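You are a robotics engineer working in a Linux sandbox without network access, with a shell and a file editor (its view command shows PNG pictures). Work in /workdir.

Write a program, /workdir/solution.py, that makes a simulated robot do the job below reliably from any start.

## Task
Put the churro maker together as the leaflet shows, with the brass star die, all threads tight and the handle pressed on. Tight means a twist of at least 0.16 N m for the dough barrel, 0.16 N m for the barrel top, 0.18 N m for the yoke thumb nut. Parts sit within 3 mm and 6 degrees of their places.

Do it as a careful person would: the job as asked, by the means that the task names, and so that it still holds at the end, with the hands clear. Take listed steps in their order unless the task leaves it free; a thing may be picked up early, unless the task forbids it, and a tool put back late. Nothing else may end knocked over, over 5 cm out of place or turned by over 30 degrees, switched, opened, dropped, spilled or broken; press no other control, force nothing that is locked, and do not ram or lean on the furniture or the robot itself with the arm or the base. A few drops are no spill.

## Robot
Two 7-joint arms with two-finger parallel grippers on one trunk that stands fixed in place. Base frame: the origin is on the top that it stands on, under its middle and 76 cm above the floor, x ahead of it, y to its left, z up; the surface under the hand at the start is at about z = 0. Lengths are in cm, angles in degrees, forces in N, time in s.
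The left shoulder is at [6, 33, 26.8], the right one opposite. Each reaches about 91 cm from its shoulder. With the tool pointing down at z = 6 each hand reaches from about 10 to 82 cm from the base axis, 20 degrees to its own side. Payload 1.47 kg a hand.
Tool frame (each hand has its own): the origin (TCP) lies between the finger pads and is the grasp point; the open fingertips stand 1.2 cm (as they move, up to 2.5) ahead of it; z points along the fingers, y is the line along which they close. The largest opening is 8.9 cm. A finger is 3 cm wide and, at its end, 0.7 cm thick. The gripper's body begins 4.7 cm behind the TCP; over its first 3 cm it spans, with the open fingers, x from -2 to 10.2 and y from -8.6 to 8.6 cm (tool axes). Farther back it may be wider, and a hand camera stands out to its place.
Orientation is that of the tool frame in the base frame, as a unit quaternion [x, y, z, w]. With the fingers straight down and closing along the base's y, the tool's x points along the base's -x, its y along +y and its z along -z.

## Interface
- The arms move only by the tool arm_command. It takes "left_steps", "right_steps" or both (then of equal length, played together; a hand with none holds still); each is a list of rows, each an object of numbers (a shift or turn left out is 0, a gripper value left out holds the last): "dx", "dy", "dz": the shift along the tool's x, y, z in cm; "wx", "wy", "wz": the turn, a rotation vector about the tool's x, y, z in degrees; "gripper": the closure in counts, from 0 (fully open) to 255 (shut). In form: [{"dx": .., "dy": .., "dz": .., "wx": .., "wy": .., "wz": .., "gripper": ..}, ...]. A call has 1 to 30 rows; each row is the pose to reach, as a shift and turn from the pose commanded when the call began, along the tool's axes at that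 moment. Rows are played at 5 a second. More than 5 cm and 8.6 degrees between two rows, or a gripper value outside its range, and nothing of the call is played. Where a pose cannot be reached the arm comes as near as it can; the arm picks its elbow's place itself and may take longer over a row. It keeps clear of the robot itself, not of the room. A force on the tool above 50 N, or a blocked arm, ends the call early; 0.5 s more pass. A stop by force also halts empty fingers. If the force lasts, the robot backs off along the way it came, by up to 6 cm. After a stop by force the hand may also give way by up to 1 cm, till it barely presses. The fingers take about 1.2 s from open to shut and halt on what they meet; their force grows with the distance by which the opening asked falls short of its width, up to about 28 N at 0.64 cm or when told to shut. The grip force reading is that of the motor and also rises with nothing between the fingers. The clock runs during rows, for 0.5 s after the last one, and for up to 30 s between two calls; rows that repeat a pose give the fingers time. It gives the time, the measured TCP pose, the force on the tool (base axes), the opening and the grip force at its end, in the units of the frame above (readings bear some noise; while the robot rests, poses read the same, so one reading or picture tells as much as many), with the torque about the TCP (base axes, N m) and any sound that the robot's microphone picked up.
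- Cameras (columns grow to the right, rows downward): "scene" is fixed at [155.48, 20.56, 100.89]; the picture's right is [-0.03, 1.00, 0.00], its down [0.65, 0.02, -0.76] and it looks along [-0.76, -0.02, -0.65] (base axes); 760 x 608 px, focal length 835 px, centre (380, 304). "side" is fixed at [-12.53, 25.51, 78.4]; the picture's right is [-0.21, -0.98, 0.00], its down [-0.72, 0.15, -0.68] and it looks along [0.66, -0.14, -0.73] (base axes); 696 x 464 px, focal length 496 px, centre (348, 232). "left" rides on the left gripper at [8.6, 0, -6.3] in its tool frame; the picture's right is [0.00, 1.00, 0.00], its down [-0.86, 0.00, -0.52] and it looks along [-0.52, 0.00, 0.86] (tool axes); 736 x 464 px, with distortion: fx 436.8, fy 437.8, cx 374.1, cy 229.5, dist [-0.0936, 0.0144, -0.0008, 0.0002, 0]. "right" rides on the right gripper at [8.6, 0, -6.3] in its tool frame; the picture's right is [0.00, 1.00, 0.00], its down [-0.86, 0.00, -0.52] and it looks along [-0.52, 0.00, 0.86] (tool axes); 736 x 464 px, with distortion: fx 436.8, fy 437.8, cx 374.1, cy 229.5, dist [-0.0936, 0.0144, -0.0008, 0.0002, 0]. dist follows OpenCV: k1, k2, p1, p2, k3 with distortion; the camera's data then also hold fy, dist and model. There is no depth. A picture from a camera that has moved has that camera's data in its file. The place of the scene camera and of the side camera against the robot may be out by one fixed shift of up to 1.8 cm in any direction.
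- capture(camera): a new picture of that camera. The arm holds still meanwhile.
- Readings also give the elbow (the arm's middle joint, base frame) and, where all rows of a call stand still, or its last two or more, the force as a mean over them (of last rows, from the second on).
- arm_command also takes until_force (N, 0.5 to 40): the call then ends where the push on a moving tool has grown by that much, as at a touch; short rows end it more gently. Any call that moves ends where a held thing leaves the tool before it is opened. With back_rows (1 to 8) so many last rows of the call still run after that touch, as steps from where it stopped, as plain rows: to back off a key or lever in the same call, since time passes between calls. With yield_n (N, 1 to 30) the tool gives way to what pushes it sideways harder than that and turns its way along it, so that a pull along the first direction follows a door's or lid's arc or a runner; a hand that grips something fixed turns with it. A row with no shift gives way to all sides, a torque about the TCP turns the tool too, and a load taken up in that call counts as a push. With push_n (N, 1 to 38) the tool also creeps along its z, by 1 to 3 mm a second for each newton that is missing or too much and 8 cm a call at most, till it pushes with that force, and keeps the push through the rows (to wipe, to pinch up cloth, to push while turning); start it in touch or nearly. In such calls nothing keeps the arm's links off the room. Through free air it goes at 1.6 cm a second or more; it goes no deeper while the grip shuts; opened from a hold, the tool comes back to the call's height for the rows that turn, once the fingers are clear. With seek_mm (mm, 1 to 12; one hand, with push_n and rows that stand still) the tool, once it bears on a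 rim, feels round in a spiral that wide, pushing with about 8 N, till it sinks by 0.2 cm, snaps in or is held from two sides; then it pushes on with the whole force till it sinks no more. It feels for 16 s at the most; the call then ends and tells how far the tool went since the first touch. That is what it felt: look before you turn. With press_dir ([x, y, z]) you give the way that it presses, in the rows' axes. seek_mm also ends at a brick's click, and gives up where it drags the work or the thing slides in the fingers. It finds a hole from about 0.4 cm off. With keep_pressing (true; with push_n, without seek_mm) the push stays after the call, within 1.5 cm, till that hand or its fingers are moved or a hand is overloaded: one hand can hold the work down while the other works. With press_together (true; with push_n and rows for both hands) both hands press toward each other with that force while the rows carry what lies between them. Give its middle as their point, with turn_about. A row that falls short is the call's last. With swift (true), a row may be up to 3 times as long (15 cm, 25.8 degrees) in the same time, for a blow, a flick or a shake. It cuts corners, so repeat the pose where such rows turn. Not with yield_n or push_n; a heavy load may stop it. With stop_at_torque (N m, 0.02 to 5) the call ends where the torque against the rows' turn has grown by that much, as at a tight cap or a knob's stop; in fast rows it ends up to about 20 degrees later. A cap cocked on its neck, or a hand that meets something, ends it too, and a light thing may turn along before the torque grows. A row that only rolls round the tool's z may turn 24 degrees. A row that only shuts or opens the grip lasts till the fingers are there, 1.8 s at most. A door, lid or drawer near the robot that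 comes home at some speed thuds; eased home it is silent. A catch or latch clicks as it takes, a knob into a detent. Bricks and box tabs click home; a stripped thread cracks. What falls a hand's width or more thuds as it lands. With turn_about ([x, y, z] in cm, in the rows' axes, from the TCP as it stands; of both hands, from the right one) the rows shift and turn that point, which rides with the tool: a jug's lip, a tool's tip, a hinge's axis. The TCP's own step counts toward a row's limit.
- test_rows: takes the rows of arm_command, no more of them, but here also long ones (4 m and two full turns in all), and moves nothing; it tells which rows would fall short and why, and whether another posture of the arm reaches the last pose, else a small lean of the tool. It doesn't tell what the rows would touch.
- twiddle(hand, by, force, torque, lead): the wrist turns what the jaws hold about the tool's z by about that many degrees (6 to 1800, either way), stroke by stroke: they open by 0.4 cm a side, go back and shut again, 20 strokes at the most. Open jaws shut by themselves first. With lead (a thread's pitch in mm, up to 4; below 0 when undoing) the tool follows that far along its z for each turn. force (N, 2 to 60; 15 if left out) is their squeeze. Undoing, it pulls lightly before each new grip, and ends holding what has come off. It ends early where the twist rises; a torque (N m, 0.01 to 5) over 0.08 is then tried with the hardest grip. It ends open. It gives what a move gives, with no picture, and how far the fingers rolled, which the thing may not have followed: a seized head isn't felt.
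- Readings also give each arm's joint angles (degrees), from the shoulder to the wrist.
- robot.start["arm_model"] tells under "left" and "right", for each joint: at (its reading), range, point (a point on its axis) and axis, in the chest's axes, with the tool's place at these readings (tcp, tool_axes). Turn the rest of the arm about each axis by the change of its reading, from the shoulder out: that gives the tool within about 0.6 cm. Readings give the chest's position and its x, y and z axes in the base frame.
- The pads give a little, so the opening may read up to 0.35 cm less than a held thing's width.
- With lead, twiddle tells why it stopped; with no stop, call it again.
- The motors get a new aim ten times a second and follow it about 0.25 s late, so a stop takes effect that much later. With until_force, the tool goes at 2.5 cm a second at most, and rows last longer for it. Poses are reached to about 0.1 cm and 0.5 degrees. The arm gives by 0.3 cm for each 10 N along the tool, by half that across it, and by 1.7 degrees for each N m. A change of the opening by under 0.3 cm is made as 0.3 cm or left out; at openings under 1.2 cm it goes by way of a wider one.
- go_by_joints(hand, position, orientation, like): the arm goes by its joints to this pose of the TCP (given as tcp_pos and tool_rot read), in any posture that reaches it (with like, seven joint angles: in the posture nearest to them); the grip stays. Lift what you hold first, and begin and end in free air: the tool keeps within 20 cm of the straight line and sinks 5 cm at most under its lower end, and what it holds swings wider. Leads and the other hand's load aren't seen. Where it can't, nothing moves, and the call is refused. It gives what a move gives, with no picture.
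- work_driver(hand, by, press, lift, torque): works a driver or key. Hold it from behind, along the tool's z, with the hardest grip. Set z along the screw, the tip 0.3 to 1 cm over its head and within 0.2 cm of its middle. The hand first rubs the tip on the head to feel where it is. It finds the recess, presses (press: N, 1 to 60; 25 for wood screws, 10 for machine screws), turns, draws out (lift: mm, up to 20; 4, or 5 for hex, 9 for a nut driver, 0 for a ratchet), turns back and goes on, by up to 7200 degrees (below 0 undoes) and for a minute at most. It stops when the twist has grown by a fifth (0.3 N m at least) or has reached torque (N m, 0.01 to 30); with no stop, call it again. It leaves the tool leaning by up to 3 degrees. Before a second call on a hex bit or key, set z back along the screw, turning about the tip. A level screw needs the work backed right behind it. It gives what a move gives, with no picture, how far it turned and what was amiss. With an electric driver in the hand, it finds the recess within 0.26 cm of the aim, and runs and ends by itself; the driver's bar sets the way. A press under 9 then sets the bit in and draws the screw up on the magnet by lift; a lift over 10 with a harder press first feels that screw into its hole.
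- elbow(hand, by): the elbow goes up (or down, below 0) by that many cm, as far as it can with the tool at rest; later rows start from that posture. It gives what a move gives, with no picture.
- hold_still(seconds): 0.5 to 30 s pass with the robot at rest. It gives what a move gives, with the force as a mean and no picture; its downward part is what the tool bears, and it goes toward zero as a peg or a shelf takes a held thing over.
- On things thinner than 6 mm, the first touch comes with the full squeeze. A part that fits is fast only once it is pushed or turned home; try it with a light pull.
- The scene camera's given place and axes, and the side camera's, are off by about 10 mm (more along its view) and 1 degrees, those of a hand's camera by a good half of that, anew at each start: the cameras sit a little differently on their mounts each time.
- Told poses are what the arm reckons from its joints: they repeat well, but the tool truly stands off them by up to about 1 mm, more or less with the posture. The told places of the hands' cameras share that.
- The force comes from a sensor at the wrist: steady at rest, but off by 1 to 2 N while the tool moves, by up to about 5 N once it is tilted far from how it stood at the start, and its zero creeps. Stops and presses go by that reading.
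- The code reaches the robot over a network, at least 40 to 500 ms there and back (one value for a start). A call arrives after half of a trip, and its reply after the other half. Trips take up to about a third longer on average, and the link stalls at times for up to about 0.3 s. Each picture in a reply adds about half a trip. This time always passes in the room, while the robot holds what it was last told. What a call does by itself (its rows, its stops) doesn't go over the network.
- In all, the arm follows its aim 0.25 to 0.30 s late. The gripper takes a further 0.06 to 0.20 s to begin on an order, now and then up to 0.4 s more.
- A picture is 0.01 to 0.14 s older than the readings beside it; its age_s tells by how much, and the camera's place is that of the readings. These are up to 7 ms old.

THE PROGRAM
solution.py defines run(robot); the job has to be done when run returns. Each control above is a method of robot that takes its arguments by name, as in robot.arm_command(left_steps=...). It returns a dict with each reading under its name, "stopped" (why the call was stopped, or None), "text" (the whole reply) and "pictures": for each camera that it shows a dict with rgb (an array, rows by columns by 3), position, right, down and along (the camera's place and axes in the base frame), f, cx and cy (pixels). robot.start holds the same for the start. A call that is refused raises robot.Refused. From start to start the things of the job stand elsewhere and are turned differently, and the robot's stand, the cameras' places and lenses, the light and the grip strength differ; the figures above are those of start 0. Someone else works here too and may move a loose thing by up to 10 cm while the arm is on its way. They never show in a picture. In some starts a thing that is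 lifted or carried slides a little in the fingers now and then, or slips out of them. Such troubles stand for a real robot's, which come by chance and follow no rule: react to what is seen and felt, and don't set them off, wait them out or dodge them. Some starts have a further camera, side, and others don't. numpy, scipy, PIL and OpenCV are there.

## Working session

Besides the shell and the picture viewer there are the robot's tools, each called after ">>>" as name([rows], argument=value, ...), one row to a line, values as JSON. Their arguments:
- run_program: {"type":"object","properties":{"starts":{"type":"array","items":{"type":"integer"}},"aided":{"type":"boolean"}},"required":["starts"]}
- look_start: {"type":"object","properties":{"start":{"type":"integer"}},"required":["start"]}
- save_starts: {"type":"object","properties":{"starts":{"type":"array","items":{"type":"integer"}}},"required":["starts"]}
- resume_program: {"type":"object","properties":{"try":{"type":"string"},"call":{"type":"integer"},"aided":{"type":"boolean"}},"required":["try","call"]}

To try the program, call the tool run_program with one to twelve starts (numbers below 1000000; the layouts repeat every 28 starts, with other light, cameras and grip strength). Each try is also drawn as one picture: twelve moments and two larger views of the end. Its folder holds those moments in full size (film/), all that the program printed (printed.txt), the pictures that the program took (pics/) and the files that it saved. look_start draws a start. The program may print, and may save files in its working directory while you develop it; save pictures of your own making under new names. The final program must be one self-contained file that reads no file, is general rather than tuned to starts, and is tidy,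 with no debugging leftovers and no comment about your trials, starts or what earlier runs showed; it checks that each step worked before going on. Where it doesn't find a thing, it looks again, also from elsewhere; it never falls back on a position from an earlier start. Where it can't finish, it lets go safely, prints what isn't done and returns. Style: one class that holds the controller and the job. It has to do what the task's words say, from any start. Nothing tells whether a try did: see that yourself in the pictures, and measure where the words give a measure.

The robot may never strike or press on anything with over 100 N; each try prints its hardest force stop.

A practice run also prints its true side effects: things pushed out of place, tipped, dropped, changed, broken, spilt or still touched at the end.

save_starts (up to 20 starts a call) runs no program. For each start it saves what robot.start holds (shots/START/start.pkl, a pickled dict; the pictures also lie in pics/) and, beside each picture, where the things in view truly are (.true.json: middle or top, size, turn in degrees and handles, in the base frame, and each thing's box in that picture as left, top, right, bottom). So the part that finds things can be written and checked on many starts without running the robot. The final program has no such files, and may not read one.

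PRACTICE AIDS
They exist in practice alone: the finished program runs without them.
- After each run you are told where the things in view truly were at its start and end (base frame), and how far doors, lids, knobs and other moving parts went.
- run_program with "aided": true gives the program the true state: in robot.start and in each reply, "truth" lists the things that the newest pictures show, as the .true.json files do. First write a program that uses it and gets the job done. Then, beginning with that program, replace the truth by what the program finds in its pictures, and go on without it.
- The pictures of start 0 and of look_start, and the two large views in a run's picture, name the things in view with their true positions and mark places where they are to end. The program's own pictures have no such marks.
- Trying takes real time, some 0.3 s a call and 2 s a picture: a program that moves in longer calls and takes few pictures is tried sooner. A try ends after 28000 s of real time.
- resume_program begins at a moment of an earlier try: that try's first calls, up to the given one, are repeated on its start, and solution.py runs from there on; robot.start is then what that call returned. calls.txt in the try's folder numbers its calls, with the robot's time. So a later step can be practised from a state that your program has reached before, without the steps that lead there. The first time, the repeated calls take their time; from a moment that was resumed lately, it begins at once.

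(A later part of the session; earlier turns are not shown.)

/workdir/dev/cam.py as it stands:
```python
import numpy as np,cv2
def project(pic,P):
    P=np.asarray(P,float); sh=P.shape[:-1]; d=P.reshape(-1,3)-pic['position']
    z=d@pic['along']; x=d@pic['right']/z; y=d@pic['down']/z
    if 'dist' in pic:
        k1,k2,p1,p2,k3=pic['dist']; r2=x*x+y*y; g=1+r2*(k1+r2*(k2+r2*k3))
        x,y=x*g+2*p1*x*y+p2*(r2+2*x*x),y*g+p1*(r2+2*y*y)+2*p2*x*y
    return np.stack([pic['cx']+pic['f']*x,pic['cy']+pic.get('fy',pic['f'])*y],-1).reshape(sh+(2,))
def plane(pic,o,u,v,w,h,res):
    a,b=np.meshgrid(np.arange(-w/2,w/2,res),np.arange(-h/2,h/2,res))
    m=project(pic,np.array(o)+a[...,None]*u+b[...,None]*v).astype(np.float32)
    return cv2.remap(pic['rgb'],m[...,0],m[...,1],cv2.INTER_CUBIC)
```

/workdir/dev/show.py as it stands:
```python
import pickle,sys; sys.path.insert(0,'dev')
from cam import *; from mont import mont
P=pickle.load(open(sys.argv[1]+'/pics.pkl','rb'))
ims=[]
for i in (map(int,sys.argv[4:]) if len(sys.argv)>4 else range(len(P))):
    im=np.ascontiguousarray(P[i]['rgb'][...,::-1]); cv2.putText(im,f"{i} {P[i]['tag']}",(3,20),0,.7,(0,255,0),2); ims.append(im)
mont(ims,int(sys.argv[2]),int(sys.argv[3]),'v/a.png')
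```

View /workdir/v/a.png

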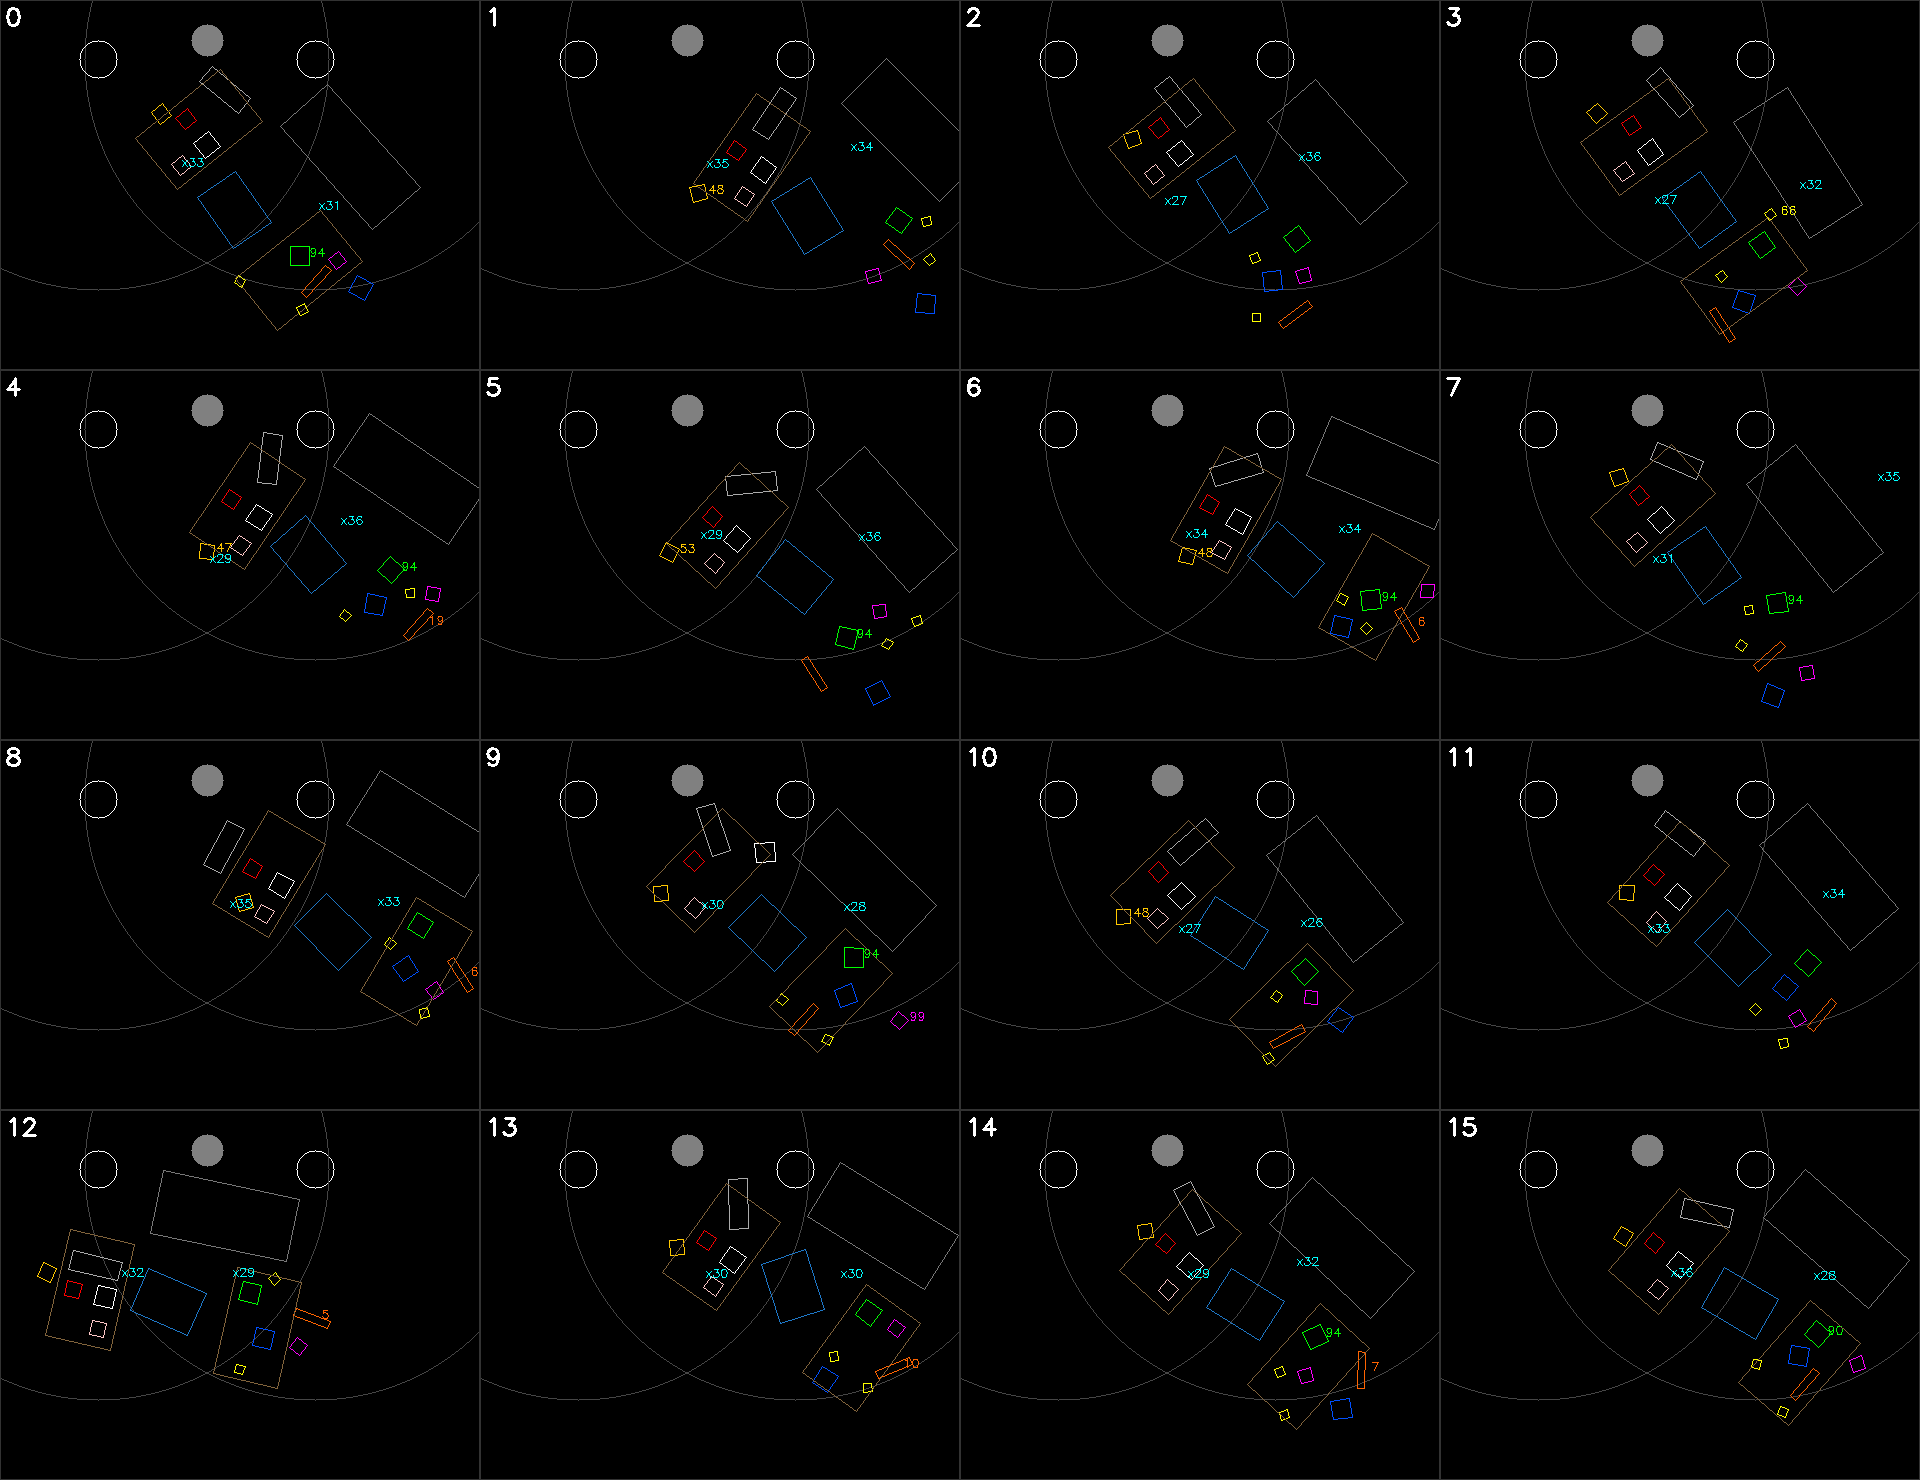

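View /workdir/v/b.png

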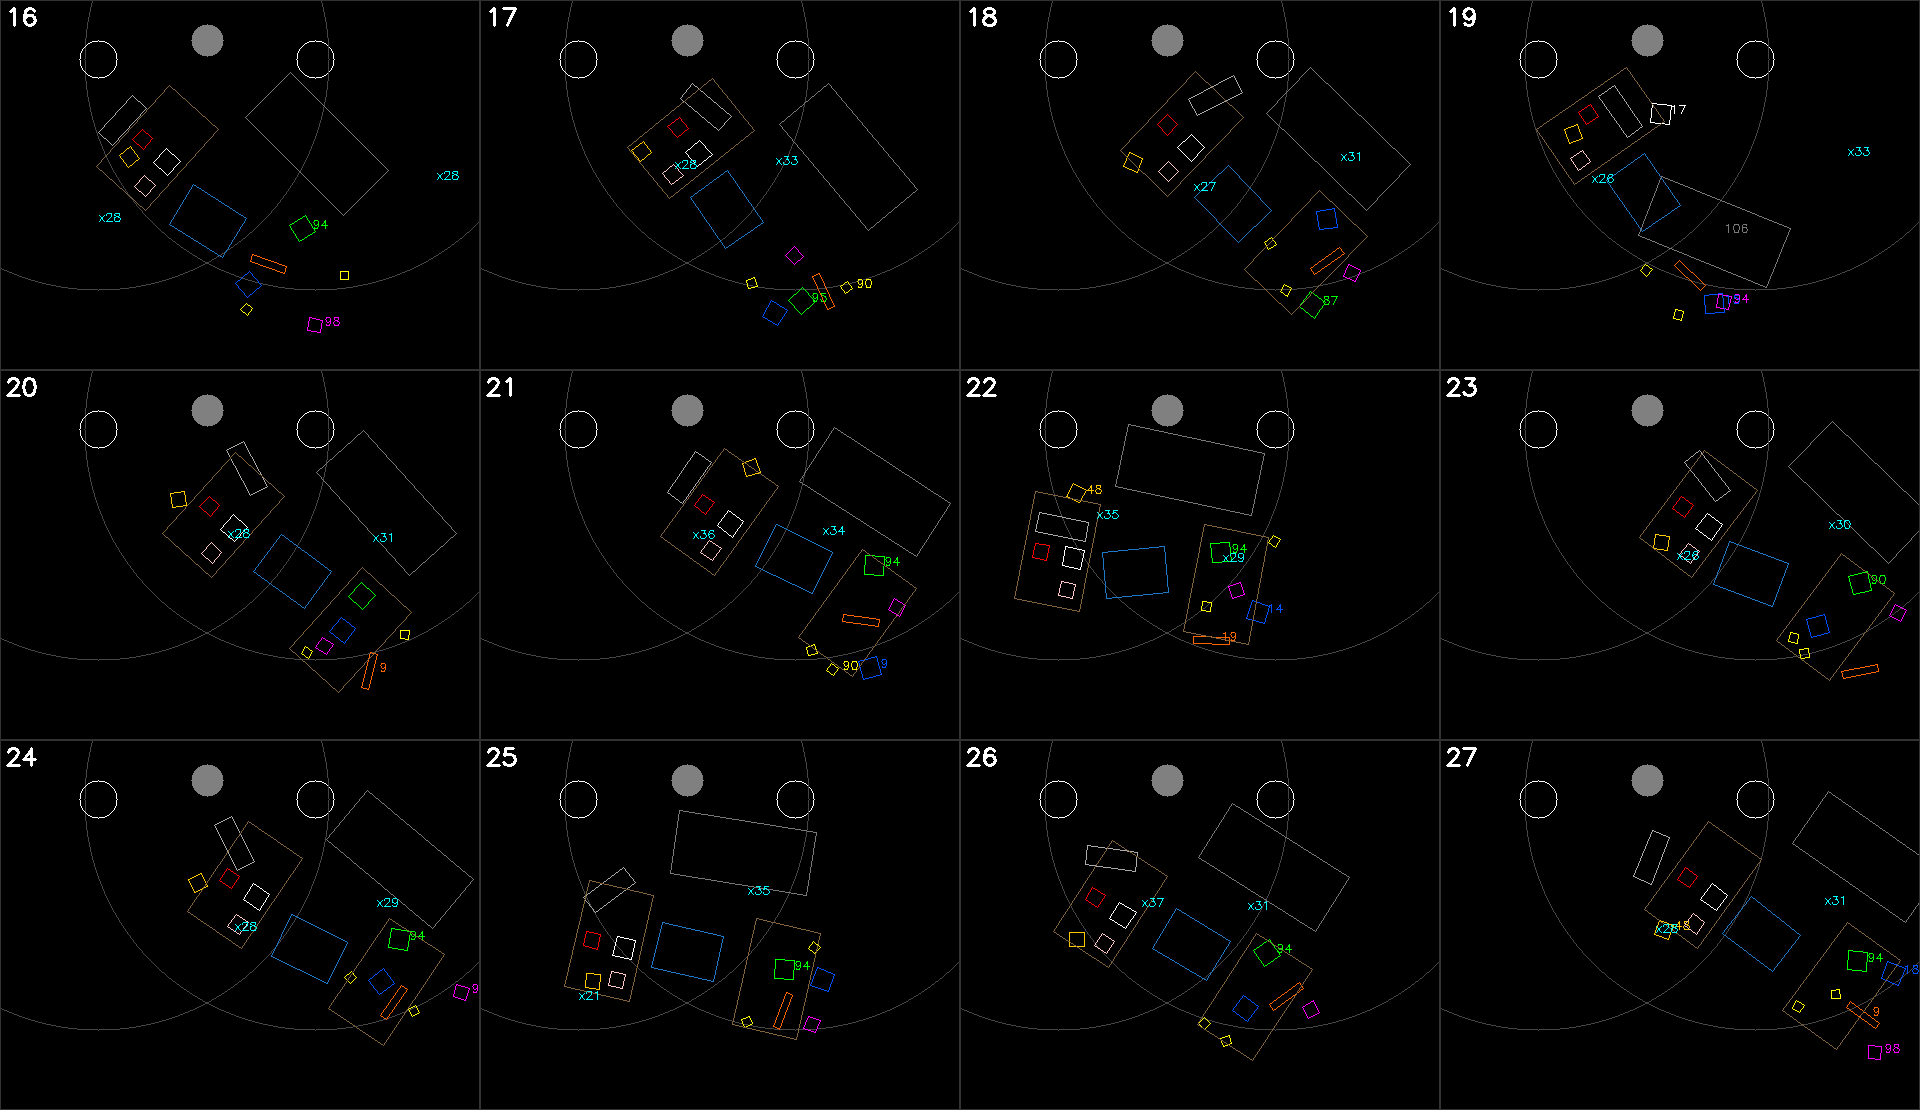

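```bash
cd /workdir && python3 dev/show.py runs/007_start20 3 640 2 3 4 8 9 10 14 15 16 20 21 22; cut -c1-170 runs/008_start13/log.txt | tail -62 | head -48; ls runs/008_start13 runs/008_start13/pics | head -30
```

```text
    [62.58, 44.45, 4.27] F [0.1, 0.3, -0.2] T [-0.05, 0.02, 0.01] w 4.63 0.1 t 28.4 rt 28 | hardest press of base, trunk or arm so far: 51 N / stops so far: 1
    [62.59, 44.45, 4.29] F [0.1, 0.3, -0.3] T [-0.04, 0.03, 0.02] w 2.56 27.7 t 30.0 rt 29 | hardest press of base, trunk or arm so far: 51 N / stops so far: 1
    [62.61, 44.56, 20.11] F [0.1, 0.0, -0.5] T [-0.01, 0.01, -0.01] w 2.56 27.5 t 32.2 rt 32 | hardest press of base, trunk or arm so far: 51 N / stops so far: 1
go left [47.4 34.  20. ] [-12.  -9.  10. 131.   2.  58. 147.] [-7.8, -8.8, 6.1, 131.2, 1.3, 57.5, 147.5] [47.39, 34.01, 20.04] None 36.2
    [47.39, 34.04, 12.61] F [0.0, -0.3, -0.2] T [0.04, 0.0, 0.01] w 2.56 27.7 t 37.8 rt 39 | hardest press of base, trunk or arm so far: 51 N / stops so far: 1
pic 4 yoke thumb nut held [('yoke thumb nut', [47.5, 34.0, 10.3], -112.0, 1), ('yoke thumb nut', [72.0, 54.7, 2.0], 3.0, 0)]
    [47.39, 34.03, 11.99] F [-0.1, 0.3, 0.0] T [-0.07, 0.04, 0.01] w 2.56 28.2 t 39.9 rt 42 | hardest press of base, trunk or arm so far: 51 N / stops so far: 1 / stopped
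pic 5 nut held [('yoke thumb nut', [47.5, 34.0, 9.7], -112.0, 0), ('yoke thumb nut', [72.0, 54.7, 2.0], 3.0, 0)]
    [47.37, 34.01, 11.96] F [-0.2, -0.9, 0.0] T [-0.01, 0.04, 0.0] w 2.56 27.6 t 43.4 rt 48 | hardest press of base, trunk or arm so far: 51 N / stops so far: 1
[-3.6, -1.1, 2.1, 137.7, 0.0, 43.5, -139.3]
    [47.34, 33.98, 11.94] F [-1.1, -2.1, 0.2] T [-0.05, 0.04, 0.01] w 2.56 28.0 t 49.1 rt 53 | hardest press of base, trunk or arm so far: 51 N / stops so far: 1
pic 6 nut [('yoke thumb nut', [47.4, 34.0, 9.3], -37.0, 0), ('yoke thumb nut', [72.0, 54.7, 2.0], 3.0, 0)]
    [47.35, 34.04, 11.84] F [0.0, -0.7, 0.0] T [-0.05, 0.01, 0.02] w 2.56 27.9 t 52.5 rt 59 | hardest press of base, trunk or arm so far: 51 N / stops so far: 1
[-2.1, -1.2, 0.6, 138.1, 0.0, 43.1, -139.3]
    [47.37, 34.0, 11.82] F [-0.6, -1.5, 0.5] T [-0.07, 0.05, 0.0] w 2.39 27.7 t 58.0 rt 63 | hardest press of base, trunk or arm so far: 51 N / stops so far: 1
    [47.36, 34.05, 11.75] F [-0.3, 0.1, 0.1] T [-0.23, 0.0, -0.01] w 2.39 27.7 t 61.2 rt 68 | hardest press of base, trunk or arm so far: 51 N / stops so far: 1
[-1.2, -1.0, -0.1, 138.0, -0.2, 43.1, -139.1]
    [47.39, 34.0, 11.76] F [-0.7, -1.8, 0.4] T [-0.02, 0.04, 0.01] w 2.6 26.9 t 66.7 rt 73 | hardest press of base, trunk or arm so far: 51 N / stops so far: 1
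pic 7 nut [('yoke thumb nut', [47.4, 34.0, 9.1], 109.0, 0), ('yoke thumb nut', [72.0, 54.7, 2.0], 3.0, 0)]
    [47.35, 34.07, 11.69] F [0.2, -0.9, 0.0] T [-0.03, 0.02, 0.01] w 2.6 27.7 t 70.2 rt 78 | hardest press of base, trunk or arm so far: 51 N / stops so far: 1
[-0.8, -1.0, -0.7, 138.1, 0.0, 42.7, -139.2]
    [47.4, 33.99, 11.66] F [-0.1, -0.3, 0.5] T [-0.03, 0.04, 0.02] w 2.52 27.7 t 75.5 rt 82 | hardest press of base, trunk or arm so far: 51 N / stops so far: 1
    [47.34, 34.05, 11.58] F [0.0, -0.8, 0.0] T [-0.03, 0.04, 0.02] w 2.52 27.7 t 78.6 rt 87 | hardest press of base, trunk or arm so far: 51 N / stops so far: 1
[-0.6, -0.9, -0.9, 138.2, 0.0, 42.6, -139.5]
    [47.34, 34.01, 11.63] F [-1.3, -1.7, 0.5] T [-0.05, 0.02, -0.01] w 2.52 27.0 t 84.0 rt 91 | hardest press of base, trunk or arm so far: 51 N / stops so far: 1
pic 8 nut [('yoke thumb nut', [47.4, 34.0, 9.0], -107.0, 0), ('yoke thumb nut', [72.0, 54.7, 2.0], 3.0, 0)]
    [47.26, 33.95, 11.56] F [-2.2, -2.8, 1.0] T [-0.09, 0.01, 0.02] w 2.39 27.6 t 87.8 rt 97 | hardest press of base, trunk or arm so far: 51 N / stops so far: 1
[-0.1, -1.0, -1.2, 138.3, 0.1, 42.6, -139.4]
    [47.38, 33.99, 11.54] F [-0.9, -1.8, 0.3] T [-0.1, 0.06, -0.01] w 2.6 27.7 t 93.8 rt 101 | hardest press of base, trunk or arm so far: 51 N / stops so far: 1
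    [47.36, 34.05, 11.47] F [-0.3, -0.8, 0.1] T [0.02, 0.0, 0.02] w 2.6 28.1 t 97.3 rt 106 | hardest press of base, trunk or arm so far: 51 N / stops so far: 1
[-0.1, -0.7, -1.3, 138.2, 0.0, 42.4, -139.5]
    [47.35, 34.0, 11.47] F [-0.6, -2.0, 0.6] T [-0.07, 0.07, 0.01] w 2.52 28.0 t 102.9 rt 110 | hardest press of base, trunk or arm so far: 51 N / stops so far: 1
pic 9 nut [('yoke thumb nut', [47.4, 34.0, 8.8], 46.0, 0), ('yoke thumb nut', [72.0, 54.7, 2.0], 3.0, 0)]
    [47.35, 34.04, 11.36] F [-1.9, -2.2, 0.9] T [-0.04, 0.05, 0.01] w 2.52 28.2 t 106.4 rt 115 | hardest press of base, trunk or arm so far: 51 N / stops so far: 1
[-0.3, -0.5, -1.2, 138.2, 0.1, 42.4, -139.5]
    [47.37, 33.99, 11.36] F [-0.2, -1.1, 0.7] T [-0.02, 0.04, -0.01] w 2.52 27.9 t 111.8 rt 119 | hardest press of base, trunk or arm so far: 51 N / stops so far: 1
    [47.4, 34.03, 11.34] F [0.1, -0.3, -0.3] T [0.0, 0.01, -0.19] w 2.39 27.5 t 114.5 rt 123 | hardest press of base, trunk or arm so far: 51 N / stops so far: 1 / stoppe
[-0.6, -0.4, -0.7, 138.1, -0.3, 42.4, -3.5]
pic 10 nut [('churro maker stand', [41.5, 32.1, 4.4], 18.0, 0), ('yoke thumb nut', [47.4, 34.0, 8.7], -25.0, 0), ('yoke thumb nut', [72.0, 54.7, 2.0], 3.0, 0)]
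    [47.4, 34.02, 11.34] F [0.6, -0.1, 0.1] T [-0.07, 0.07, 0.22] w 2.39 27.3 t 117.0 rt 127 | hardest press of base, trunk or arm so far: 51 N / stops so far: 1
    [47.41, 34.0, 11.34] F [0.4, -0.4, 0.0] T [-0.08, 0.01, 0.46] w 2.44 27.8 t 119.2 rt 129 | hardest press of base, trunk or arm so far: 51 N / stops so far: 1
    [47.4, 34.0, 11.33] F [0.4, -0.5, -0.2] T [0.0, 0.09, 0.35] w 2.52 27.7 t 121.3 rt 132 | hardest press of base, trunk or arm so far: 51 N / stops so far: 1
    [47.39, 33.98, 11.32] F [0.6, -0.3, -0.1] T [-0.06, 0.05, 0.25] w 2.6 28.0 t 123.5 rt 134 | hardest press of base, trunk or arm so far: 51 N / stops so far: 1
    [47.38, 33.98, 11.32] F [-0.1, -0.6, 0.2] T [-0.04, 0.02, 0.13] w 2.6 28.5 t 125.7 rt 137 | hardest press of base, trunk or arm so far: 51 N / stops so far: 1
    [47.35, 33.95, 11.31] F [0.3, -2.6, -0.6] T [-0.13, 0.12, 0.01] w 2.52 28.0 t 127.8 rt 139 | hardest press of base, trunk or arm so far: 51 N / stops so far: 1
pic 11 nut [('churro maker stand', [41.5, 32.1, 4.4], 18.0, 0), ('yoke thumb nut', [47.4, 34.0, 8.7], -37.0, 0), ('yoke thumb nut', [72.0, 54.7, 2.0], 3.0, 0)]
    [47.38, 33.99, 11.31] F [0.4, 0.3, -0.1] T [-0.04, 0.05, 0.0] w 4.05 0.1 t 129.5 rt 142 | hardest press of base, trunk or arm so far: 51 N / stops so far: 1
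    [41.5, 32.16, 24.02] F [0.3, 0.3, -0.3] T [-0.05, 0.04, -0.01] w 4.05 0.0 t 131.5 rt 143 | hardest press of base, trunk or arm so far: 51 N / stops so far: 1
runs/008_start13:
calls.txt
film
film.png
log.txt
pics
pics.pkl
printed.txt
solution.py

runs/008_start13/pics:
000_left.json
000_left.png
000_right.json
000_right.png
000_scene.json
000_scene.png
000_side.json
000_side.png
004_left.json
004_left.png
011_left.json
011_left.png
016_left.json
016_left.png
019_left.json
019_left.png
027_left.json
027_left.png
029_left.json
```

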